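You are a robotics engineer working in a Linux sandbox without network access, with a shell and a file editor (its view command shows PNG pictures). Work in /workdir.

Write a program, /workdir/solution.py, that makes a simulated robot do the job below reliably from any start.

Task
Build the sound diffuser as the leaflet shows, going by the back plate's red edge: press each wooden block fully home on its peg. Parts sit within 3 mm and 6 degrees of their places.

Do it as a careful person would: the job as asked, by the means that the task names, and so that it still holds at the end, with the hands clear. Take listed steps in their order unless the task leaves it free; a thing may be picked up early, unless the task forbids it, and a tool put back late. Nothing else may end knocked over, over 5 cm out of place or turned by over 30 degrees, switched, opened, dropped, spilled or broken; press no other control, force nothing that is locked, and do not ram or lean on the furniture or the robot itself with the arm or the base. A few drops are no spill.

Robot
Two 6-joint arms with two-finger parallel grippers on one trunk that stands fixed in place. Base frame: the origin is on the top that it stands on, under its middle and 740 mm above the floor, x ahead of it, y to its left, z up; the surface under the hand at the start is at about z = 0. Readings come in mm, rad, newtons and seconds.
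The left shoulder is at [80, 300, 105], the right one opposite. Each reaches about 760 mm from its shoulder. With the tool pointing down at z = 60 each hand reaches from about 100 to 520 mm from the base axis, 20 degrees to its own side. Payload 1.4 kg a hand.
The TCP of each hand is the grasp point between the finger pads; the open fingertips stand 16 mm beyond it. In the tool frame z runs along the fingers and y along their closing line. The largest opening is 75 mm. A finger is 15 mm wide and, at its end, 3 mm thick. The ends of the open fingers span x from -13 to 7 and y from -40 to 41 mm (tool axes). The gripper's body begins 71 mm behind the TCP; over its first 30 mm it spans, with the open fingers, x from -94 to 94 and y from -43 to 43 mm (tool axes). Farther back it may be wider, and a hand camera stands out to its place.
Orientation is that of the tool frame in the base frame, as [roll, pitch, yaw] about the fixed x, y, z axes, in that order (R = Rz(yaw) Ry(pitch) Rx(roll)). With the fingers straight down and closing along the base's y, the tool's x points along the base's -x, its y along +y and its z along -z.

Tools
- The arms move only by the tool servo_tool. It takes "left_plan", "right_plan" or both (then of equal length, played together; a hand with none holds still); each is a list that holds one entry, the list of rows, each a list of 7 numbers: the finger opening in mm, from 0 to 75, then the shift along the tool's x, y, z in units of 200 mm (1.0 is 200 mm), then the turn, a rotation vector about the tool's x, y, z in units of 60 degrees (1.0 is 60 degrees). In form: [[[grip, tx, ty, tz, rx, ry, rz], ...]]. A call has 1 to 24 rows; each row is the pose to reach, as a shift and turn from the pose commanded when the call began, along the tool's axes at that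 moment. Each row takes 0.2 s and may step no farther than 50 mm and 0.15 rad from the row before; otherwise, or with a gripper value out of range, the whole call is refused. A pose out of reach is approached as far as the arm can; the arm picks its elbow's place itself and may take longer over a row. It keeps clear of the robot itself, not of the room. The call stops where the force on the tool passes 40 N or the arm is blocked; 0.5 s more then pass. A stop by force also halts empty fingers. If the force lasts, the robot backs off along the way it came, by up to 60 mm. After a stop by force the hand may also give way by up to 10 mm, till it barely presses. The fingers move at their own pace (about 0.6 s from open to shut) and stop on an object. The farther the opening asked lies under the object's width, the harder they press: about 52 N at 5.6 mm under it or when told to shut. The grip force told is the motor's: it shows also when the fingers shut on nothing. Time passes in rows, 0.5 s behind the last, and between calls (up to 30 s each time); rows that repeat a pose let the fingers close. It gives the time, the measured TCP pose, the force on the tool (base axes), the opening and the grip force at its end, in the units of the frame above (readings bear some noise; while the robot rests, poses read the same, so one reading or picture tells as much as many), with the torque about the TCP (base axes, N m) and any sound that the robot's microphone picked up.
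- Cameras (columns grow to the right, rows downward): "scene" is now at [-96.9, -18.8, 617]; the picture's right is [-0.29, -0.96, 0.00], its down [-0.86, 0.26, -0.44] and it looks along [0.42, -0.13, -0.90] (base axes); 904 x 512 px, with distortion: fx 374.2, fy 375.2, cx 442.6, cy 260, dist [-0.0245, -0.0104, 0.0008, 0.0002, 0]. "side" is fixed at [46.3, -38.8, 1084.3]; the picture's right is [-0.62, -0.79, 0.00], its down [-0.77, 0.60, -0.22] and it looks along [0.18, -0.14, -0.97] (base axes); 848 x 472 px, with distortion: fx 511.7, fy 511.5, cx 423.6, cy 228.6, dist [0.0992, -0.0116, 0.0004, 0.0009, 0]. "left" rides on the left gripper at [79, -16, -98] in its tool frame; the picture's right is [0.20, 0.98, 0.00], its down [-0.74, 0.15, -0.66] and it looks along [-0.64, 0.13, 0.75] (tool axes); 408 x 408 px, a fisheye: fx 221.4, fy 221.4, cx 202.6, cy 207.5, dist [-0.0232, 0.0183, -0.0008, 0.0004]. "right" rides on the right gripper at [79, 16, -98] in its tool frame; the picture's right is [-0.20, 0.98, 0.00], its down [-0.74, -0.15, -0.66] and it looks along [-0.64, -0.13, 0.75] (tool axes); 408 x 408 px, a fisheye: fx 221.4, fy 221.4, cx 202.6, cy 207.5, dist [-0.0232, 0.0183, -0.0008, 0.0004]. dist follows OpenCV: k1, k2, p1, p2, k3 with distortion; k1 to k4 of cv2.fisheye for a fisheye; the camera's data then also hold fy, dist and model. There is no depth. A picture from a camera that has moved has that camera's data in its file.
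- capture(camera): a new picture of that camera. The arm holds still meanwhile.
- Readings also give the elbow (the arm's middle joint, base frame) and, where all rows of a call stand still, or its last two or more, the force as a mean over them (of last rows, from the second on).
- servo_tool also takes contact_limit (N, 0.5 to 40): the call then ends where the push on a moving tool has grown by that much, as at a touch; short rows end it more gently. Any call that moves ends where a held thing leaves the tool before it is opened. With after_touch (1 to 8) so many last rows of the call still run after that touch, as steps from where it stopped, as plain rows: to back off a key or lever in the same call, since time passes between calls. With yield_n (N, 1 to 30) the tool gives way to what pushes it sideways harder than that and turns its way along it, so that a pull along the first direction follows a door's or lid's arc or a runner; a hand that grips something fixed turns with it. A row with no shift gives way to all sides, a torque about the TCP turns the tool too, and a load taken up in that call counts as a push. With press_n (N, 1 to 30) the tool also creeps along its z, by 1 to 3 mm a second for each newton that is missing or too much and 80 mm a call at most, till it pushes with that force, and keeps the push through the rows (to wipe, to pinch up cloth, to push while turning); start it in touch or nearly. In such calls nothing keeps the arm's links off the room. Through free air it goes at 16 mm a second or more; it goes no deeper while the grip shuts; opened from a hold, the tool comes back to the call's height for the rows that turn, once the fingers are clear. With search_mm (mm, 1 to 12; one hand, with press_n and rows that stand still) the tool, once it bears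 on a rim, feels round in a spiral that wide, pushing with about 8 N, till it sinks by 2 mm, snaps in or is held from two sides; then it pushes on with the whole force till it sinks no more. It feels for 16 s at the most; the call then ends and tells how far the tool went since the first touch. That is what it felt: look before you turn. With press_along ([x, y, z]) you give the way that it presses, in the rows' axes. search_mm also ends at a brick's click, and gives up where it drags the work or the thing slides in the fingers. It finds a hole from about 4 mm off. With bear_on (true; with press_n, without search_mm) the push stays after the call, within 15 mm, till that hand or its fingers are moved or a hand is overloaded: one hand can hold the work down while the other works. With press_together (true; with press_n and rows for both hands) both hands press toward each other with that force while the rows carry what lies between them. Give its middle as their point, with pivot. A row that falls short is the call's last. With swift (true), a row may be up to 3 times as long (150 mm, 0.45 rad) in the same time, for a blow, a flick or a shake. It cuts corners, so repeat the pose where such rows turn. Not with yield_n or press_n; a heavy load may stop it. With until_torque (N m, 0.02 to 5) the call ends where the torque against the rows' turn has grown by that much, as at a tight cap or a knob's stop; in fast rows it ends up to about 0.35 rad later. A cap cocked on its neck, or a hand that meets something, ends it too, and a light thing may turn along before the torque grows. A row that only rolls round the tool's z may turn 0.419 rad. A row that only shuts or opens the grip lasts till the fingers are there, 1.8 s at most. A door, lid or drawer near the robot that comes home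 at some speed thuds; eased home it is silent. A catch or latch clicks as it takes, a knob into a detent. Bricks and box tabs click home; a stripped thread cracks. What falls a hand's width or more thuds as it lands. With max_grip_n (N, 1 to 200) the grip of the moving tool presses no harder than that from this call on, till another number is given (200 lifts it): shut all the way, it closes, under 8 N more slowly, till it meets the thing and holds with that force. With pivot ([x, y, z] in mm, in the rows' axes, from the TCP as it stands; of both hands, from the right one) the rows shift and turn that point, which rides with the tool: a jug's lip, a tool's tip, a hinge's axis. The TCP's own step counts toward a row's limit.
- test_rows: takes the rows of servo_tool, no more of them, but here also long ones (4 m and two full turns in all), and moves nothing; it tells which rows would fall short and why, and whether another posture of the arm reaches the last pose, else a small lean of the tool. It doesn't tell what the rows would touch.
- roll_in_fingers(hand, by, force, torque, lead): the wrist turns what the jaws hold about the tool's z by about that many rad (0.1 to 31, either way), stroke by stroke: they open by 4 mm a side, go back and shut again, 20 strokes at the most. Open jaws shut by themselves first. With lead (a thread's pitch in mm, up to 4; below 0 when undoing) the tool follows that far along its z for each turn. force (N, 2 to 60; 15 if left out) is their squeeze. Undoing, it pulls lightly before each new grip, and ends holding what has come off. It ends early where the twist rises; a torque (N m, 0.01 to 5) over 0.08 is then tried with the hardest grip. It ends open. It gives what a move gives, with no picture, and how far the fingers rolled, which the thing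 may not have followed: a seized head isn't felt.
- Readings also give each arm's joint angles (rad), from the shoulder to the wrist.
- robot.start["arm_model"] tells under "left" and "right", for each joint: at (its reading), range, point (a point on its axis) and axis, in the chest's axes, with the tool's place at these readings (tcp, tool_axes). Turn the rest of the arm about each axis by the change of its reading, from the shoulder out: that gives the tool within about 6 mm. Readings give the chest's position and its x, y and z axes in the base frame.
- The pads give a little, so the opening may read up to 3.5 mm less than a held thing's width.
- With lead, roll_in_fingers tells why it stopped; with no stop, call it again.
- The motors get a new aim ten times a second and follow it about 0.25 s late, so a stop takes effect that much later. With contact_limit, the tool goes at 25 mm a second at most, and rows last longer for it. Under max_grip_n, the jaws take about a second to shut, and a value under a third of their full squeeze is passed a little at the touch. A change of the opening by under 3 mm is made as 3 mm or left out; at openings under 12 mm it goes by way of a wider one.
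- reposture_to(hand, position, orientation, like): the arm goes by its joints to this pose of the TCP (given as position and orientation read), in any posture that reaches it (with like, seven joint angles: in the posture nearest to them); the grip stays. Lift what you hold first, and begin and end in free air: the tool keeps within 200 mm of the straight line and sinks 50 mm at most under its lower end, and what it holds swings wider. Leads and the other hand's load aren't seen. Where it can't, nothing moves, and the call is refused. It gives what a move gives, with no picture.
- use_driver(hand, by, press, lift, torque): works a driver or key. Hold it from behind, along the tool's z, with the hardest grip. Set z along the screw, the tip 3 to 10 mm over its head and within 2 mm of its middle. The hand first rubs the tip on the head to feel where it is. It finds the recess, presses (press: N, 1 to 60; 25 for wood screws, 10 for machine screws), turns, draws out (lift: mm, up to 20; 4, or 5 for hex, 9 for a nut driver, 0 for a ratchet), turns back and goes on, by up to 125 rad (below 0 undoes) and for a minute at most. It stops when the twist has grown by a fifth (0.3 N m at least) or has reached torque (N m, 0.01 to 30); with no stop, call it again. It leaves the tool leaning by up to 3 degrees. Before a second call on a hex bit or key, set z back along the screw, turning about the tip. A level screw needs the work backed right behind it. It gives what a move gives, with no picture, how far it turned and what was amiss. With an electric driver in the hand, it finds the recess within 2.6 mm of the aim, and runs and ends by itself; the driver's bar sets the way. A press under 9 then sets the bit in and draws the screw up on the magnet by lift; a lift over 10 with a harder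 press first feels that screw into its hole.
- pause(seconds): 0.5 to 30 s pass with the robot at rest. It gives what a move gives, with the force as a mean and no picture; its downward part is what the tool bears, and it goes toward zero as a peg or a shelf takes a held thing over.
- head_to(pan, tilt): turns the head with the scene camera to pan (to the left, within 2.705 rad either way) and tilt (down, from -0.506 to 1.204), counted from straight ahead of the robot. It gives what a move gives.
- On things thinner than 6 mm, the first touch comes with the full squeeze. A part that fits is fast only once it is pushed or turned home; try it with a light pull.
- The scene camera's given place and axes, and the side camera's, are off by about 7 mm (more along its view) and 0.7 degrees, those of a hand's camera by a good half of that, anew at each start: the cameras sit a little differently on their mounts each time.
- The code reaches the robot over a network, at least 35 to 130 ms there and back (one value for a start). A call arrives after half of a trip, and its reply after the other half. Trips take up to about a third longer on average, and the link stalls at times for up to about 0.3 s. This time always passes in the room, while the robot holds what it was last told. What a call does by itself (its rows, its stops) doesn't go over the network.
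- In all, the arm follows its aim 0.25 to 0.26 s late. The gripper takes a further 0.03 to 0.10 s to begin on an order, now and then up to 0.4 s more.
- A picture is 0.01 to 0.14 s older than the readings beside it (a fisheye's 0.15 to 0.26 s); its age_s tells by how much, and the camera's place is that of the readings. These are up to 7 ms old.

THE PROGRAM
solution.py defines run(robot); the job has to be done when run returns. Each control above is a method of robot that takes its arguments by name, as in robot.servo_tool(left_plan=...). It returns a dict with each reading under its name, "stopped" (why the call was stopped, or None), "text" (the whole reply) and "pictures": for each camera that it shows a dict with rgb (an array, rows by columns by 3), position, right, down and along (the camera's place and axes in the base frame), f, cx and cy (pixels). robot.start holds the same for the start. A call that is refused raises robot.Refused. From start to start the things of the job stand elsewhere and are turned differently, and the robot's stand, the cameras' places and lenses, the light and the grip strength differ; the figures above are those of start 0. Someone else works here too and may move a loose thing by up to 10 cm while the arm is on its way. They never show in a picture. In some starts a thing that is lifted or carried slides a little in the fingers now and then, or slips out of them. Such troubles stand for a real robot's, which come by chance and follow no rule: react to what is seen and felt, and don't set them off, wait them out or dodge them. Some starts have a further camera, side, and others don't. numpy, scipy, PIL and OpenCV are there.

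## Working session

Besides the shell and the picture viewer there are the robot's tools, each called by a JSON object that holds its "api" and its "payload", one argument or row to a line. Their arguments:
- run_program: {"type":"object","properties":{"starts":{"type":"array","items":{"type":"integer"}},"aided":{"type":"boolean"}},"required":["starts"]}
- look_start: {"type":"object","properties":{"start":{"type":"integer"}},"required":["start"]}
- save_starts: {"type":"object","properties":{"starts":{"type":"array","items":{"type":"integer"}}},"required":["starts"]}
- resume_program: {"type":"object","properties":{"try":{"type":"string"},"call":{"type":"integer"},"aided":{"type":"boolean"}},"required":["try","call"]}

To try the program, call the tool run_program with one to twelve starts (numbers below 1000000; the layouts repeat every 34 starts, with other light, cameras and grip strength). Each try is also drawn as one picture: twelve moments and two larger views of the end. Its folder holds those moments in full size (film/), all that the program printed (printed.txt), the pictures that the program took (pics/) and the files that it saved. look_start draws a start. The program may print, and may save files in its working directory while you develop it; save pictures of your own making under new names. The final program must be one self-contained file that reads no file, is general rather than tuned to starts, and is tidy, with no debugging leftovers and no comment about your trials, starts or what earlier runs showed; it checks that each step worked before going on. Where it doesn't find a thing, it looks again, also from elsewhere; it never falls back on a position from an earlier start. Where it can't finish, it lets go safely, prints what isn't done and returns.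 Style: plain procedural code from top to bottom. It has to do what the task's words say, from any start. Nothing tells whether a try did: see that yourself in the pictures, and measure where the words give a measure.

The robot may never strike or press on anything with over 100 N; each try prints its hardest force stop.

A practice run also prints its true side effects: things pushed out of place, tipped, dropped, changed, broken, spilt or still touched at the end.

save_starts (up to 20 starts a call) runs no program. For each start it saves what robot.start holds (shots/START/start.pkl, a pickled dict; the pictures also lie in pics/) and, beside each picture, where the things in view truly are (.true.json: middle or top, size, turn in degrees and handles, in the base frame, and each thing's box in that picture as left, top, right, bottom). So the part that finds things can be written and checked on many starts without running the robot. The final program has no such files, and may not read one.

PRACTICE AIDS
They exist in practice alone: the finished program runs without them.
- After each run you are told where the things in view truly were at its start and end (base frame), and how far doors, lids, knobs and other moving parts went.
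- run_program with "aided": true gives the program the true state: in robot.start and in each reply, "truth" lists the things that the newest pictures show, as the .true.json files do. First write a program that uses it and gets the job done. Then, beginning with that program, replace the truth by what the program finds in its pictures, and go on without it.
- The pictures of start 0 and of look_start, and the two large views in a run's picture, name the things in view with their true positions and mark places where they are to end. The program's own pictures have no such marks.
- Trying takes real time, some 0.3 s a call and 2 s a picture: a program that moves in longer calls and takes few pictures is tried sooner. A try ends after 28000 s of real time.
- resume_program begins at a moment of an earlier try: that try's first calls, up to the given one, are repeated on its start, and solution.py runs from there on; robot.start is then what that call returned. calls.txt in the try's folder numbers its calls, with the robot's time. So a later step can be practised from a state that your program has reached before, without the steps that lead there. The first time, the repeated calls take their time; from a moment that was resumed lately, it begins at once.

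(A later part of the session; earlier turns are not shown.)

```bash
cd /workdir && cat src/30_see.py
```

```text
# ---------------------------------------------------------------- pictures

def make_view(picture):
    u, _, v = np.linalg.svd(np.array([picture["right"], picture["down"], picture["along"]], float).T)
    rgb = np.asarray(picture["rgb"]).astype(np.float32)
    view = {"pose": frame(u @ v, picture["position"]), "cov": None,
            "rgb": cv2.GaussianBlur(rgb, (0, 0), 0.6),
            "focal": np.array([picture["f"], picture.get("fy", picture["f"])]),
            "centre": np.array([picture["cx"], picture["cy"]]),
            "dist": np.r_[picture.get("dist", []), np.zeros(5)],
            "fisheye": picture.get("model") == "fisheye"}
    usable = np.zeros(rgb.shape[:2], np.uint8)
    usable[4:-4, 4:-4] = 1
    if view["fisheye"]:
        rows, columns = np.indices(usable.shape)
        usable[np.hypot(columns - picture["cx"], rows - picture["cy"]) > 1.07 * picture["f"]] = 0
    view["usable"] = usable
    return view


def project(view, points):
    local = (points - view["pose"][:3, 3]) @ view["pose"][:3, :3]
    x, y, z, k = local[..., 0], local[..., 1], local[..., 2], view["dist"]
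    if view["fisheye"]:
        radius = np.hypot(x, y) + 1e-9
        angle = np.arctan2(radius, z)
        s = np.minimum(angle * angle, 2.0)
        gain = angle * (1 + s * (k[0] + s * (k[1] + s * (k[2] + s * k[3])))) / radius
        u, v = gain * x, gain * y
    else:
        x, y = x / np.maximum(z, 1.0), y / np.maximum(z, 1.0)
        s = np.minimum(x * x + y * y, 2.5)
        gain = 1 + s * (k[0] + s * (k[1] + s * k[4]))
        u = x * gain + 2 * k[2] * x * y + k[3] * (s + 2 * x * x)
        v = y * gain + k[2] * (s + 2 * y * y) + 2 * k[3] * x * y
    return np.stack([u, v], -1) * view["focal"] + view["centre"]


def interpolate(image, pixels):
    flat = pixels.reshape(-1, 2).astype(np.float32)
    grid = np.concatenate([flat, np.zeros((1024 - len(flat) % 1024, 2), np.float32)]).reshape(-1, 1024, 2)
    values = cv2.remap(image, grid, None, cv2.INTER_LINEAR, borderMode=cv2.BORDER_REPLICATE)
    return values.reshape((-1,) + image.shape[2:])[:len(flat)].reshape(pixels.shape[:-1] + image.shape[2:])


def nearest(image, pixels, *channel):
    columns = np.clip(pixels[..., 0] + 0.5, 0, image.shape[1] - 1).astype(int)
    rows = np.clip(pixels[..., 1] + 0.5, 0, image.shape[0] - 1).astype(int)
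    return image[(rows, columns) + channel]


def paint(image, view, points, value, margin):
    """Fill the part of a picture that the hull of some points covers."""
    pairs = np.array(np.triu_indices(len(points), 1))
    parts = np.linspace(0, 1, 5)[:, None, None]
    points = (points[pairs[0]] * parts + points[pairs[1]] * (1 - parts)).reshape(-1, 3)
    points = points[(points - view["pose"][:3, 3]) @ view["pose"][:3, 2] > 15]
    if len(points):
        hull = cv2.convexHull(np.clip(project(view, points), -3000, 3000).round().astype(np.int32))
        cv2.fillConvexPoly(image, hull, value)
        if margin:
            cv2.polylines(image, [hull], True, value, 2 * margin)
    return image


def blot(view, points, margin):
    paint(view["usable"], view, points, 0, margin)


def in_sight(view, points, boxes):
    """Which points lie in the usable picture with no box before them."""
    seen = nearest(view["usable"], project(view, points)) > 0
    if boxes:
        eye = view["pose"][:3, 3]
        seen &= ray_entry(eye, points, boxes).min(1) > 1 - 1.5 / np.linalg.norm(points - eye, axis=1)
    return seen


def board_colour(view, plate, boxes):
    """Colour of the grey board in a picture, or None if too little of it shows."""
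    x, y = np.meshgrid(np.arange(-120, 121, 12.0), np.r_[-355:-120:12.0, 125:356:12.0])
    points = apply(plate, np.c_[x.ravel(), y.ravel(), np.full(x.size, BOARD_TOP + 1)])
    colours = np.log(nearest(view["rgb"], project(view, points[in_sight(view, points, boxes)])) + 4)
    colours = colours[np.ptp(colours, axis=1) < 0.35]
    if len(colours) < 60:
        return None
    light = colours.mean(1, keepdims=True)
    return np.exp(np.median(colours - light, 0) + np.median(light))


def read_colours(view, white):
    """Give each pixel its probability of showing each material. A channel at its limit may be brighter."""
    rgb = cv2.GaussianBlur(view["rgb"], (0, 0), 0.6) + 4
    red, green, blue = np.log(rgb / white.astype(np.float32)).transpose(2, 0, 1)
    grain, full = (1.2 / rgb[..., 1]) ** 2, np.clip((rgb - 244) / 10, 0, 1).transpose(2, 0, 1)
    odds = []
    for means, sigmas in MATERIALS.values():
        g = green + full[1] * np.maximum(blue + means[1] - 0.12 * green - green, 0)
        r = red + full[0] * np.maximum(g + means[0] + 0.35 * (g - blue) - red, 0)
        light = (r + g + blue) / 3
        features = (r - g - 0.35 * (g - blue), g - blue + 0.12 * light, light)
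        variances = [grain + s * s for s in sigmas]
        distance = sum((f - m) ** 2 / v for f, m, v in zip(features, means, variances))
        odds.append((1 + distance / 6) ** -4.5 / np.sqrt(variances[0] * variances[1] * variances[2]))
    odds = np.stack(odds, -1)
    view["material"] = odds / (odds.sum(-1, keepdims=True) + 0.15)
    view["white"] = white


# ---------------------------------------------------------------- fitting boxes to pictures

EDGE_SAMPLES = 8
ALONG_EDGE = np.exp(-0.5 * (np.subtract.outer(np.arange(EDGE_SAMPLES), np.arange(EDGE_SAMPLES)) / 1.5) ** 2)


@functools.lru_cache(maxsize=None)
def edge_model(half):
    """Pieces of a box's edges: sample points, normals of the two faces, direction."""
    points, normals, directions = [], [], []
    for a in range(3):
        b, c, axes = (a + 1) % 3, (a + 2) % 3, np.eye(3)
        pieces = int(np.ceil(half[a] / 26))
        steps = np.linspace(-1, 1, pieces * EDGE_SAMPLES) * (half[a] - min(2.5, 0.3 * half[a]))
        for first in (axes[b], -axes[b]):
            for second in (axes[c], -axes[c]):
                for row in steps.reshape(pieces, EDGE_SAMPLES):
                    points.append(row[:, None] * axes[a] + half[b] * first + half[c] * second)
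                    normals.append((first, second))
                    directions.append(axes[a])
    return np.array(points), np.array(normals), np.array(directions)


def visible_edges(view, boxes, others):
    """The edges of the boxes as a view should show them; the other boxes only hide things."""
    eye, parts = view["pose"][:3, 3], []
    for i, box in enumerate(boxes):
        points, normals, directions = edge_model(tuple(box["half"]))
        axes = box["pose"][:3, :3]
        to_eye = (eye - box["pose"][:3, 3]) @ axes - points[:, EDGE_SAMPLES // 2]
        facing = np.einsum("sjk,sk->sj", normals, to_eye) / np.linalg.norm(to_eye, axis=1)[:, None]
        outline = facing.min(1) < 0
        keep = (facing.max(1) > 0) & (outline | ((facing.min(1) > 0.15) & (box["half"][0] > 10)))
        if box["kind"] not in LENGTH:
            keep &= normals[:, :, 2].max(1) > 0
            outline = keep
        parts.append((np.full(keep.sum(), i), apply(box["pose"], points[keep]), directions[keep] @ axes.T,
                      normals[keep].sum(1) @ axes.T, outline[keep]))
    owner, points, direction, outward, outline = (np.concatenate(p) for p in zip(*parts))
    pixels = project(view, points)
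    seen = nearest(view["usable"], pixels) > 0
    shown = seen.sum(1) > 1
    owner, points, direction, outward, outline, pixels, seen = (
        a[shown] for a in (owner, points, direction, outward, outline, pixels, seen))
    along = project(view, points + 0.5 * direction[:, None]) - pixels
    normal = along[..., ::-1] * (1, -1) / (np.linalg.norm(along, axis=-1, keepdims=True) + 1e-9)
    side = ((project(view, points + 0.5 * outward[:, None]) - pixels) * normal).sum(-1, keepdims=True)
    kinds = np.array([MATERIAL_INDEX.get(b["kind"], -1) for b in boxes + others])
    outline = np.repeat(outline[:, None], EDGE_SAMPLES, 1)
    for grow in (0.8, -0.8):
        probes = (points + grow * outward[:, None]).reshape(-1, 3)
        entry = ray_entry(eye, probes, boxes + others)
        entry[np.arange(len(probes)), np.repeat(owner, EDGE_SAMPLES)] = np.inf
        first = entry.min(1).reshape(seen.shape)
        seen = seen & (first > 1 - 2.5 / np.linalg.norm(points - eye, axis=-1))
        if grow > 0:
            behind = kinds[entry.argmin(1)].reshape(seen.shape)
            outline = outline & ~(np.isfinite(first) & (behind == kinds[owner][:, None]))
    spacing = np.linalg.norm(pixels[:, -1] - pixels[:, 0], axis=-1) / (EDGE_SAMPLES - 1)
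    return {"owner": owner, "points": points, "pixels": pixels, "normal": normal * np.where(side < 0, -1, 1),
            "outline": outline, "seen": seen, "material": kinds[owner],
            "share": seen * np.minimum(spacing / 4, 1)[:, None]}


def find_edges(view, edges, reach):
    """How many pixels off each expected edge the real one lies, and how well it shows."""
    steps = np.arange(-reach - 2.5, reach + 2.6, 0.5)
    normal = edges["normal"][:, :, None]
    pixels = edges["pixels"][:, :, None] + normal * steps[:, None]
    blend = ALONG_EDGE * edges["seen"][:, None, :]
    blend = blend / (blend.sum(-1, keepdims=True) + 1e-6)
    sideways = normal[..., ::-1] * (0.8, -0.8)
    colours = (interpolate(view["rgb"], pixels + sideways) + interpolate(view["rgb"], pixels - sideways)) / 2
    colours = (blend @ colours.reshape(len(blend), EDGE_SAMPLES, 3 * len(steps))).reshape(colours.shape)
    slope = np.linalg.norm(colours[:, :, 2:] - colours[:, :, :-2], axis=-1)
    before, here, after = slope[..., 2:-4], slope[..., 3:-3], slope[..., 4:-2]
    contrast = here / (colours[:, :, 4:-4].mean(-1) + 0.3 * view["white"].mean())
    own = blend @ nearest(view["material"], pixels, edges["material"][:, None, None])
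    inner, outer = own[..., :-8], own[..., 8:]
    likely = (0.08 + inner) * np.where(edges["outline"][..., None], 1.15 - outer, 0.3 + 0.7 * outer)
    score = np.sqrt(contrast) * likely * np.exp(-0.5 * (steps[4:-4] / reach) ** 2) * (here >= before) * (here >= after)
    best = score.argmax(-1)[..., None]
    before, here, after, contrast, likely, score = (
        np.take_along_axis(a, best, -1)[..., 0] for a in (before, here, after, contrast, likely, score))
    fraction = np.clip(0.5 * (before - after) / np.minimum(before - 2 * here + after, -1e-9), -0.5, 0.5)
    quality = np.clip((contrast - 0.025) / 0.1, 0, 1) * np.minimum(0.15 + 1.7 * likely, 1) * (score > 0)
    return steps[4:-4][best[..., 0]] + 0.5 * fraction, quality * edges["seen"]


def fit(views, boxes, others, reaches):
    """Move those views and boxes that have a covariance till the boxes' edges match the pictures.

    Each box gets "shown", how much of its edges is in view, and "support", the part that was found.
    Returns the new covariances of what was moved, views first.
    """
    movers = [m for m in views + boxes if m["cov"] is not None]
    column = {id(m): 6 * i for i, m in enumerate(movers)}
    guesses = [m.pop("guess", m["pose"]) for m in movers]
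    prior = np.zeros((6 * len(movers), 6 * len(movers)))
    for i, mover in enumerate(movers):
        prior[6 * i:6 * i + 6, 6 * i:6 * i + 6] = np.linalg.inv(mover["cov"])
    for reach in reaches:
        parts = []
        for view in views:
            edges = visible_edges(view, boxes, others)
            gap, quality = find_edges(view, edges, reach)
            seen = edges["seen"]
            points, normal = edges["points"][seen], edges["normal"][seen]
            owner = edges["owner"][np.nonzero(seen)[0]]
            pull = ((project(view, points + 0.1 * np.eye(3)[:, None]) - edges["pixels"][seen]) * normal).sum(-1).T / 0.1
            slopes = np.zeros((len(points), len(prior)))
            for mover, rows, sign in [(view, owner >= 0, -1)] + [(b, owner == i, 1) for i, b in enumerate(boxes)]:
                if id(mover) in column and rows.any():
                    lever = np.cross(points[rows] - mover["pose"][:3, 3], pull[rows])
                    slopes[rows, column[id(mover)]:column[id(mover)] + 6] = sign * np.hstack([pull[rows], lever])
            parts.append((slopes, gap[seen], quality[seen], edges["share"][seen], owner))
        slopes, gap, quality, share, owner = (np.concatenate(p) for p in zip(*parts))
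        drift = np.concatenate([offset(g, m["pose"]) for g, m in zip(guesses, movers)] + [[]])
        step, scale = np.zeros(len(prior)), max(0.45, reach / 4)
        for width in (3 * scale, 1.5 * scale, scale, scale):
            weight = quality * share / (1 + ((gap - slopes @ step) / width) ** 2) ** 2 / scale ** 2
            information = slopes.T @ (slopes * weight[:, None]) + prior
            step = np.linalg.solve(information, slopes.T @ (weight * gap) + prior @ drift)
        for i, mover in enumerate(movers):
            mover["pose"] = nudge(mover["pose"], step[6 * i:6 * i + 6])
    found = np.minimum(2 * quality, 1) * np.exp(-0.5 * ((gap - slopes @ step) / 0.7) ** 2)
    for i, box in enumerate(boxes):
        box["shown"] = share[owner == i].sum()
        box["support"] = (share * found)[owner == i].sum() / (box["shown"] + 1e-6)
    covariance = np.linalg.inv(information)
    return [covariance[6 * i:6 * i + 6, 6 * i:6 * i + 6] for i in range(len(movers))]


def aim_view(view, boxes, others, reach, count=250):
    """Turn a view coarsely, so that the boxes' outlines enclose their colours."""
    edges = visible_edges(view, boxes, others)
    use = edges["seen"] & edges["outline"]
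    if use.sum() < 20:
        return
    pick = np.linspace(0, use.sum() - 1, min(use.sum(), 350)).astype(int)
    points, normal, share = (edges[k][use][pick] for k in ("points", "normal", "share"))
    material = edges["material"][np.nonzero(use)[0]][pick]
    values, vectors = np.linalg.eigh(view["cov"])
    origin, random = view["pose"], np.random.default_rng(0)
    best = np.zeros(6)
    for width, band in ((1.0, reach), (0.45, 0.6 * reach), (0.2, 2.5), (0.1, 2.0)):
        tries = best + np.vstack([np.zeros(6), width * random.standard_normal((count, 6))])
        steps = (tries * np.sqrt(values)) @ vectors.T
        turns = Rotation.from_rotvec(steps[:, 3:]).as_matrix()
        pixels = project(view, (points - origin[:3, 3] - steps[:, None, :3]) @ turns + origin[:3, 3])
        inner = nearest(view["material"], pixels - band * normal, material)
        outer = nearest(view["material"], pixels + band * normal, material)
        best = tries[((inner * (1.2 - outer)) @ share / share.sum() - 0.004 * (tries ** 2).sum(1)).argmax()]
    view["pose"] = nudge(origin, vectors @ (best * np.sqrt(values)))


def plate_boxes(plate, cells):
    """The back plate, its red edge and the pegs in the given cells."""
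    edge = STRIP - PLATE_HALF
    boxes = [span_box("plate", plate, (edge, -PLATE_HALF, BOARD_TOP), (PLATE_HALF, PLATE_HALF, PLATE_TOP)),
             span_box("red", plate, (-PLATE_HALF, -PLATE_HALF, BOARD_TOP), (edge, PLATE_HALF, PLATE_TOP))]
    for cell in cells:
        peg = plate @ shift(np.r_[PEG_XY[cell], (PLATE_TOP + PEG_TOP) / 2])
        boxes.append(make_box("beige", peg, (PEG_HALF, PEG_HALF, (PEG_TOP - PLATE_TOP) / 2)))
    return boxes


def find_plate(view):
    """Rough pose of the back plate, by its pegs and its red edge; None if it isn't in the picture."""
    xs, ys = np.arange(-50, 750, 2.0), np.arange(-800, 800, 2.0)
    x, y = np.meshgrid(xs, ys, indexing="ij")
    pixels = project(view, np.stack([x, y, np.full_like(x, (PLATE_TOP + PEG_TOP) / 2)], -1))
    above = np.log(interpolate(view["rgb"], pixels) + 8)
    light = cv2.GaussianBlur(above[..., :2].mean(-1), (0, 0), 1.2)
    ring = cv2.circle(np.zeros((23, 23), np.uint8), (11, 11), 10, 1, 1)
    pegs = cv2.GaussianBlur(np.clip(light - cv2.dilate(light, ring), 0, 0.6) * nearest(view["usable"], pixels), (0, 0), 1)
    red = cv2.GaussianBlur(np.clip(above[..., 0] - above[..., 1] - 0.6, 0, 0.5), (0, 0), 1.5)
    marks = ((pegs, np.array(list(PEG_XY.values()))), (red, np.array([(-100, y) for y in (-75, -25, 25, 75)])))
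    best, plate, rim = 3.0, None, 70
    for heading in np.arange(0, 360, 3) * DEG:
        axes = rot(heading * EZ)
        score = sum(image[rim + i:i - rim, rim + j:j - rim]
                    for image, points in marks for i, j in np.round(points @ axes[:2, :2].T / 2).astype(int))
        if score.max() > best:
            i, j = np.unravel_index(score.argmax(), score.shape)
            best, plate = score.max(), frame(axes, (xs[i + rim], ys[j + rim], 0))
    return plate




def find_leaflet(view, plate):
    """The leaflet, whose white rim stands out from the table behind the board."""
    half, heights = LEAFLET_SIZE[0] / 2, np.arange(10, 150, 12.0)
    rim = np.array([(0, y, 0) for y in np.linspace(10 - half, half - 10, 30)] + [(0, y, z) for y in (-half, half) for z in heights])
    inward = np.where(rim[:, 2:] > 0, -np.sign(rim[:, 1:2]) * EY, EZ) @ rot(LEAFLET_LEAN * EY).T
    rim = rim @ rot(LEAFLET_LEAN * EY).T
    x, y = (a.ravel() for a in np.meshgrid(np.arange(130, 280, 3.0), np.arange(-200, 200, 5.0)))
    feet = apply(plate, np.c_[x, y, 0 * x])
    white = cv2.GaussianBlur(view["material"][..., MATERIAL_INDEX["board"]], (0, 0), 1)
    best = (-np.inf,)
    for yaw in np.arctan2(plate[1, 0], plate[0, 0]) + np.arange(-12, 13, 2) * DEG:
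        inner, outer = (project(view, feet[:, None] + (rim + step * inward) @ rot(yaw * EZ).T) for step in (6, -6))
        score = ((nearest(white, inner) - nearest(white, outer)) * nearest(view["usable"], outer)).mean(1)
        best = max(best, (score.max(), *feet[score.argmax(), :2], yaw))
    return leaflet_box(*best[1:])
```

```bash
cd /workdir && cat src/40_arm.py src/45_find.py
```

```text
# ---------------------------------------------------------------- moving an arm

# An arm's errors: joint offsets, sag, wind-up under the motors' push, camera mount, base shift.
ERROR_MEAN = np.r_[np.zeros(12), np.full(6, 0.25), np.zeros(8)]
ERROR_SIGMA = np.r_[np.full(6, 2.0 * DEG), np.array([0.01, 1, 1, 1.5, 1.5, 1]) * DEG, np.full(6, 0.2),
                    np.full(3, 2.5), np.full(3, 0.4 * DEG), np.full(2, 11.0)]
ERROR_WANDER = np.array([0.2, 0.3, 0.3, 0.6, 0.6, 0.6]) * DEG
FRICTION = np.array([0.35, 0.7, 0.6, 0.8, 0.8, 0.55]) * DEG
PARKED = {"left": frame(tool_axes(20 * DEG, 25 * DEG), (310, 390, 200)),
          "right": frame(tool_axes(-85 * DEG, 25 * DEG), (83, -565, 200))}


def read_pose(reply, hand):
    return frame(Rotation.from_euler("xyz", reply[hand + "_orientation"]).as_matrix(), reply[hand + "_position"])


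def make_arm(start, hand):
    read = read_pose(start, hand)
    return {"hand": hand, "aim": read, "read": read, "grip": 75.0, "width": start[hand + "_width"],
            "mount": inv(read) @ make_view(start["pictures"][hand])["pose"], "held": None, "white": None,
            "errors": ERROR_MEAN.copy(), "cov": np.diag(ERROR_SIGMA ** 2), "friction": np.array([FRICTION, FRICTION]),
            "parked": ik(hand, PARKED[hand]), "way": np.zeros(6)}


def take_readings(job, reply):
    for arm in job["arms"].values():
        read = read_pose(reply, arm["hand"])
        moved = np.abs(ik(arm["hand"], read) - ik(arm["hand"], arm["read"]))
        arm["cov"][:6, :6] += np.diag(ERROR_WANDER ** 2 * np.minimum(moved.sum() / 2 + moved * 5, 1))
        arm["read"], arm["width"] = read, reply[arm["hand"] + "_width"]
        arm["force"] = np.array(reply[arm["hand"] + "_contact_force"])
    return reply


def motor_push(arm):
    """How far the joints' aims lie beyond their readings."""
    return ik(arm["hand"], arm["aim"]) - ik(arm["hand"], arm["read"])


def joint_errors(arm, joints, push, errors):
    weight = jacobian(arm["hand"], joints, shift((-44, 0, -70)))[2] / (300, 300, 300, 150, 100, 100)
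    return errors[:6] + errors[6:12] * weight - errors[12:18] * push


def true_joints(arm, errors=None):
    joints = ik(arm["hand"], arm["read"])
    push = np.clip(motor_push(arm), -3 * DEG, 3 * DEG)
    return joints + joint_errors(arm, joints, push, arm["errors"] if errors is None else errors)


def base_shift(arm):
    return shift(np.r_[arm["errors"][24:], 0])


def true_tool(arm):
    return base_shift(arm) @ fk(arm["hand"], true_joints(arm))


def true_mount(arm):
    return nudge(arm["mount"], arm["errors"][18:24])


def joints_for(arm, tool):
    return ik(arm["hand"], inv(base_shift(arm)) @ tool)


def camera_guess(arm):
    """Where the hand's camera should be, and how that depends on the arm's errors."""
    def camera(errors):
        return (shift(np.r_[errors[24:], 0]) @ fk(arm["hand"], true_joints(arm, errors))
                @ nudge(arm["mount"], errors[18:24]))
    pose = camera(arm["errors"])
    steps = np.diag(ERROR_SIGMA * 0.01)
    return pose, np.array([offset(camera(arm["errors"] + s), pose) / s.sum() for s in steps]).T


def learn_errors(arm, slopes, miss, prior, posterior):
    """Update the arm's errors from a miss and its covariances before and after it was measured."""
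    gain = arm["cov"] @ slopes.T @ np.linalg.inv(prior)
    mount = true_mount(arm)
    arm["errors"] = arm["errors"] + gain @ miss
    arm["cov"] = arm["cov"] - gain @ (prior - posterior) @ gain.T
    if arm["held"] is not None:
        arm["held"]["pose"] = true_mount(arm) @ inv(mount) @ arm["held"]["pose"]


def aims_along(arm, path):
    """The poses to command so that the joints follow a path in spite of errors and friction."""
    here, push, aims = true_joints(arm), np.clip(motor_push(arm), -2 * DEG, 2 * DEG), []
    arm["way"] = np.zeros(6)
    for joints in path:
        way = np.sign(joints - here) * (np.abs(joints - here) > 0.08 * DEG)
        needed = np.maximum(np.where(way > 0, *arm["friction"]), np.minimum(way * push, 1.6 * DEG))
        push, here = np.where(way != 0, way * needed, push), np.where(way != 0, joints, here)
        arm["way"] = np.where(way != 0, way, arm["way"])
        aim = here - joint_errors(arm, here, push, arm["errors"]) + push
        aims.append(fk(arm["hand"], np.clip(aim, JOINT_RANGE[:, 0], JOINT_RANGE[:, 1])))
    return aims


def between(start, end, stride, angle):
    """Poses along the straight way between two poses, without the first."""
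    step = offset(end, start)
    count = int(max(np.linalg.norm(step[:3]) / stride, np.linalg.norm(step[3:]) / angle)) + 1
    return [nudge(start, step * (i + 1) / count) for i in range(count - 1)] + [end]


def as_rows(arm, poses):
    steps = [inv(arm["aim"]) @ pose for pose in poses]
    rows = [[float(arm["grip"])] + (s[:3, 3] / 200).tolist() + (rotvec(s[:3, :3]) / (60 * DEG)).tolist() for s in steps]
    return {arm["hand"] + "_plan": [rows]}


def play(job, arm, aims):
    """Send poses to the arm as rows. Returns the last reply."""
    poses = [arm["aim"]]
    for aim in aims:
        poses += between(poses[-1], aim, 48, 0.145)
    for first in range(1, len(poses), 24):
        reply = take_readings(job, job["robot"].servo_tool(**as_rows(arm, poses[first:first + 24])))
        arm["aim"] = arm["read"] if reply["stopped"] else poses[first:first + 24][-1]
        if reply["stopped"]:
            break
    return reply


def follow(job, arm, path, rest):
    """Move the joints along a path and wait for some rows. Tells whether the arm went unhindered."""
    before = ik(arm["hand"], arm["read"])
    reply = play(job, arm, aims_along(arm, list(path) + [path[-1]] * rest))
    needed = arm["way"] * motor_push(arm)
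    slid = (np.abs(ik(arm["hand"], arm["read"]) - before) > 0.1 * DEG) & (np.abs(needed) < 1.8 * DEG)
    if rest > 1 and not reply["stopped"]:
        arm["friction"] += 0.5 * (needed - arm["friction"]) * slid * (arm["way"] == [[1], [-1]])
    return not reply["stopped"]


def glide(job, arm, tool, stride=20.0, rest=2):
    """Move the tool in a straight line."""
    path = joints_for(arm, np.array(between(true_tool(arm), tool, stride, 0.1)))
    return joint_room(path).min() > -0.1 and follow(job, arm, path, rest)


def set_grip(job, arm, width):
    arm["grip"] = width
    return play(job, arm, [arm["aim"]])


def retake_aim(job, arm):
    """Give the motors their aim anew where it is no longer what the rows have added up to."""
    if np.abs(motor_push(arm)).max() > 2.2 * DEG or arm["aim"] is arm["read"]:
        pose = arm["read"].copy()
        try:
            take_readings(job, job["robot"].reposture_to(
                hand=arm["hand"], position=pose[:3, 3].tolist(),
                orientation=Rotation.from_matrix(pose[:3, :3]).as_euler("xyz").tolist()))
        except job["robot"].Refused:
            pass
        arm["aim"] = pose


def other_arm(job, arm):
    return job["arms"][HANDS[1 - HANDS.index(arm["hand"])]]


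def find_route(job, arm, goal, boxes):
    """Rows of joint angles from here to the goal that keep clear of the boxes; None if there are none."""
    start = true_joints(arm)
    blend = np.array([np.interp(np.linspace(0, 1, 41), (0, 0.25, 0.75, 1), k) for k in np.eye(4)]).T
    knots = start + np.outer((0, 0.25, 0.75, 1), goal - start)
    limits = JOINT_RANGE + arm["errors"][:6, None] + (0.06, -0.06)
    for width, count in ((0, 1), (1, 50), (0.6, 40), (0.35, 30), (1.3, 90), (0.7, 60), (0.35, 60)):
        tries = np.tile(knots, (count, 1, 1))
        noise = job["random"].standard_normal((count - 1, 3, 6)) * (0.15, 0.2, 0.2, 0.25, 0.2, 0.2)
        tries[1:, 1:3] += width * (noise[:, :1] + 0.7 * noise[:, 1:] - (0, 0.12, 0.1, 0.1, 0, 0)
                                   + job["random"].normal(0, 0.12, (count - 1, 2, 1)) * (goal - start))
        tries[:, 1:3] = np.clip(tries[:, 1:3], limits[:, 0], limits[:, 1])
        paths = (blend @ tries).reshape(-1, 6)
        room, own = arm_room(arm, paths, max(arm["width"], 42), boxes, arm["held"])
        spare = np.minimum(np.minimum(room, own + 12), 400 * reach_room(arm, paths) + 10).reshape(count, -1)
        wanted = np.minimum(np.minimum(spare[0, 0], spare[0, -1]), 22) - 2
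        lack = np.maximum(np.minimum(28, np.minimum(spare[0, 0] + 2 * np.arange(41), spare[0, -1] + 2 * np.arange(41)[::-1])) - spare, 0)
        length = np.linalg.norm(np.diff(tries, axis=1), axis=2).sum(1)
        best = (length + 0.3 * lack.max(1) + lack.mean(1)).argmin()
        knots = tries[best]
        if lack[best].max() < 6 and spare[best].min() > wanted and width < 1:
            break
    if spare[best].min() < min(wanted, 8):
        return None
    path = [start]
    for a, b in zip(knots, knots[1:]):
        tools = fk(arm["hand"], np.linspace(a, b, 9))
        steps = np.array([offset(q, p) for p, q in zip(tools, tools[1:])])
        count = int(8 * max(np.linalg.norm(steps[:, :3], axis=1).max() / 42, np.linalg.norm(steps[:, 3:], axis=1).max() / 0.13)) + 1
        path += list(np.linspace(a, b, count + 1)[1:])
    return path[1:]


def travel(job, arm, tool, rest=3):
    """Take the tool through free air to a pose. Tells whether it got there."""
    retake_aim(job, arm)
    idle = other_arm(job, arm)
    path = find_route(job, arm, joints_for(arm, tool), obstacles(job) + arm_boxes(idle, true_joints(idle)))
    return path is not None and follow(job, arm, path, rest)


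def is_parked(arm):
    return np.linalg.norm(arm["read"][:3, 3] - PARKED[arm["hand"]][:3, 3]) < 60


def park(job, arm):
    return is_parked(arm) or travel(job, arm, base_shift(arm) @ PARKED[arm["hand"]], 1)
# ---------------------------------------------------------------- finding loose blocks

FLOOR_ORIGIN, FLOOR_STEP, FLOOR_SHAPE = np.array([-100.0, -800.0]), 4.0, (200, 340)


def lattice(count):
    """Points on the surface of a cube."""
    steps = np.linspace(-1, 1, count)
    points = np.array([(x, y, z) for x in steps for y in steps for z in steps])
    return points[np.abs(points).max(1) == 1]


def floor_heights(boxes):
    """A map of how high things stand."""
    places = FLOOR_ORIGIN + FLOOR_STEP * np.indices(FLOOR_SHAPE).reshape(2, -1).T
    heights = np.zeros(len(places))
    for box in boxes:
        near = np.abs(places - box["pose"][:2, 3]).max(1) < np.linalg.norm(box["half"])
        entry = ray_entry(box["pose"][:3, 3] * (1, 1, 0) + 1e5 * EZ, np.c_[places[near], np.zeros(near.sum())], [box])
        heights[near] = np.maximum(heights[near], 1e5 * (1 - entry[:, 0]) - 0.2)
    return heights.reshape(FLOOR_SHAPE)


def set_down(kind, places, turns, floor):
    """Middles of blocks that are lowered onto the floor at the places, turned as given."""
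    half = np.array([SIDE, SIDE, LENGTH[kind]]) / 2
    points = (lattice(4) * half) @ turns.transpose(0, 2, 1)
    below = nearest(floor, ((places[:, None] + 0.85 * points[..., :2] - FLOOR_ORIGIN) / FLOOR_STEP)[..., ::-1])
    return np.c_[places, (below - points[..., 2]).max(1)]


def block_colours(job, view):
    """The blocks' colours in a view, less the wide patches of them that bright light makes of the table."""
    colours = view["material"][..., :len(STEPS)].copy()
    table = paint(np.ones_like(view["usable"]), view, corners(board_box(job["plate"])), 0, 0).astype(np.float32)
    size = (int(view["focal"][0] * 50 / view["pose"][2, 3]),) * 2
    around = cv2.blur(colours * table[..., None], size) / (cv2.blur(table, size)[..., None] + 0.05)
    colours[..., 0] *= 1 - table * np.clip(2 * cv2.blur(around[..., 0], size) - 0.5, 0, 0.8)
    return colours


def colour_gains(view, boxes):
    """For each pixel and kind, how far it speaks for a block that isn't among the boxes."""
    covered = np.zeros((len(STEPS),) + view["usable"].shape, np.uint8)
    for box in boxes:
        if box["kind"] in STEPS:
            paint(covered[STEPS.index(box["kind"])], view, corners(box), 1, 1)
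    colours, taken = view["colours"], covered.any(0)[..., None]
    fresh = colours * (1 - covered.transpose(1, 2, 0)) * np.where(taken, 0.5, 1)
    gains = 1.3 * fresh - 0.3 * fresh.sum(-1, keepdims=True) - (1 - colours.sum(-1, keepdims=True)) * ~taken
    return (gains * view["usable"][..., None]).astype(np.float32)


def colour_scores(views, kind, middles, turns, inset, floor):
    """How well blocks of a kind would fit the colours, less a little for standing high."""
    half = np.array([SIDE, SIDE, LENGTH[kind]]) / 2
    points = middles[:, None] + (lattice(3) * (half - inset)) @ turns.transpose(0, 2, 1)
    score = sum(nearest(v["gains"], project(v, points), STEPS.index(kind)).mean(1) for v in views)
    flat = half[np.abs(turns[:, 2]).argmax(1)] + nearest(floor, ((middles[:, :2] - FLOOR_ORIGIN) / FLOOR_STEP)[..., ::-1])
    return score - 0.02 * np.clip(middles[:, 2] - flat, -3, 40)


def rough_poses(job, views, kind, floor, count):
    """The poses, all different, in which a block of a kind fits the colours best."""
    x, y = np.meshgrid(np.arange(-270, 260, 6.0), np.arange(-400, 520, 6.0))
    places = apply(job["plate"], np.c_[x.ravel(), y.ravel(), 0 * x.ravel()])[:, :2]
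    ground = nearest(floor, ((places - FLOOR_ORIGIN) / FLOOR_STEP)[..., ::-1])
    middles, turns = [], []
    for height, tip, yaws in ((LENGTH[kind] / 2, 0, range(0, 90, 15)), (SIDE / 2, 90, range(0, 180, 15))):
        points = np.c_[places, ground + height][:, None] + 10 * lattice(2)
        hint = sum(nearest(v["gains"], project(v, points), STEPS.index(kind)).mean(1) for v in views)
        likely = places[[i for i in np.argsort(-hint)[:250] if hint[i] > 0.25]]
        for yaw in yaws:
            turns.append(np.tile(rot(yaw * DEG * EZ) @ rot(tip * DEG * EY), (len(likely), 1, 1)))
            middles.append(set_down(kind, likely, turns[-1], floor))
    middles, turns, poses = np.concatenate(middles), np.concatenate(turns), []
    scores = colour_scores(views, kind, middles, turns, 4, floor)
    while len(poses) < count and len(scores) and scores.max() > 0.15:
        middle, turn = middles[scores.argmax()], turns[scores.argmax()]
        scores[(np.linalg.norm(middles - middle, axis=1) < 20) & (np.abs(turns[:, :, 2] @ turn[:, 2]) > 0.75)] = 0
        for reach in (4.0, 2.5, 1.5):
            steps = np.vstack([np.zeros(5), reach * job["random"].standard_normal((120, 5))])
            steps[60:, 2:4] = 0
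            tries = Rotation.from_rotvec(steps[:, 2:] * (3, 3, 2) * DEG).as_matrix() @ turn
            spots = set_down(kind, middle[:2] + steps[:, :2], tries, floor)
            best = colour_scores(views, kind, spots, tries, 2, floor).argmax()
            middle, turn = spots[best], tries[best]
        poses.append(frame(turn, middle))
    return poses


def level_block(block, floor):
    """Set a block that lies nearly flat on the floor quite flat, and sure to stay so."""
    axes, middle = block["pose"][:3, :3], block["pose"][:3, 3]
    axis = np.abs(axes[2]).argmax()
    lean = np.cross(axes[:, axis] * np.sign(axes[2, axis]), EZ)
    level = rot(lean) @ axes
    rest = set_down(block["kind"], middle[None, :2], level[None], floor)[0]
    under = nearest(floor, ((middle[:2] - FLOOR_ORIGIN) / FLOOR_STEP)[::-1])
    if np.linalg.norm(lean) < 0.09 and abs(rest[2] - middle[2]) < 4 and rest[2] - under < block["half"][axis] + 1:
        block["pose"], block["cov"] = frame(level, rest), spread((3, 3, 0.5), (0.5, 0.5, 4))


def rate_block(views, block, known, floor):
    """Fit a block to the views, and rate it by the colour that it explains and the edges that are found."""
    for reaches in ((4, 2.5), (2, 1.5)):
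        block["cov"] = spread((3, 3, 2), (4, 4, 4))
        level_block(block, floor)
        fit(views, [block], known, reaches)
    area = 0
    for view in views:
        inside = paint(np.zeros_like(view["usable"]), view, corners(block), 1, 0) > 0
        scale = np.linalg.norm(block["pose"][:3, 3] - view["pose"][:3, 3]) / view["focal"][0]
        area += view["gains"][inside, STEPS.index(block["kind"])].sum() * scale ** 2
    overlap = -min(box_distance(apply(block["pose"], lattice(5) * block["half"]), box).min() for box in known)
    return area / (SIDE * (SIDE + 0.6 * LENGTH[block["kind"]])) * block["support"] * (overlap < 7)


def find_blocks(job, views):
    """The loose blocks that the views show."""
    views = [dict(view, cov=None, usable=view["usable"].copy()) for view in views]
    known = built_boxes(job) + fittings(job["plate"])
    floor = floor_heights(known + [board_box(job["plate"])])
    for view in views:
        view["colours"] = block_colours(job, view)
        paint(view["usable"], view, corners(dict(job["leaflet"], half=job["leaflet"]["half"] * (0.01, 1, 0.6))), 0, 0)
    missing = [DESIGN[r][c] for r, c in CELLS if (r, c) not in job["done"]]
    blocks = []
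    for least in (0.6, 0.15):
        for kind in ("teal", "orange", "brown", "beige"):
            while kind in missing:
                for view in views:
                    view["gains"] = colour_gains(view, known + blocks)
                tries = [make_block(kind, pose) for pose in rough_poses(job, views, kind, floor, 5)]
                ratings = [rate_block(views, block, known + blocks, floor) for block in tries]
                if max(ratings + [0]) < least:
                    break
                block = dict(tries[np.argmax(ratings)], socket=0, inspected=0, rating=max(ratings))
                blocks.append(block)
                missing.remove(kind)
                floor = np.maximum(floor, floor_heights([block]))
    return blocks
```

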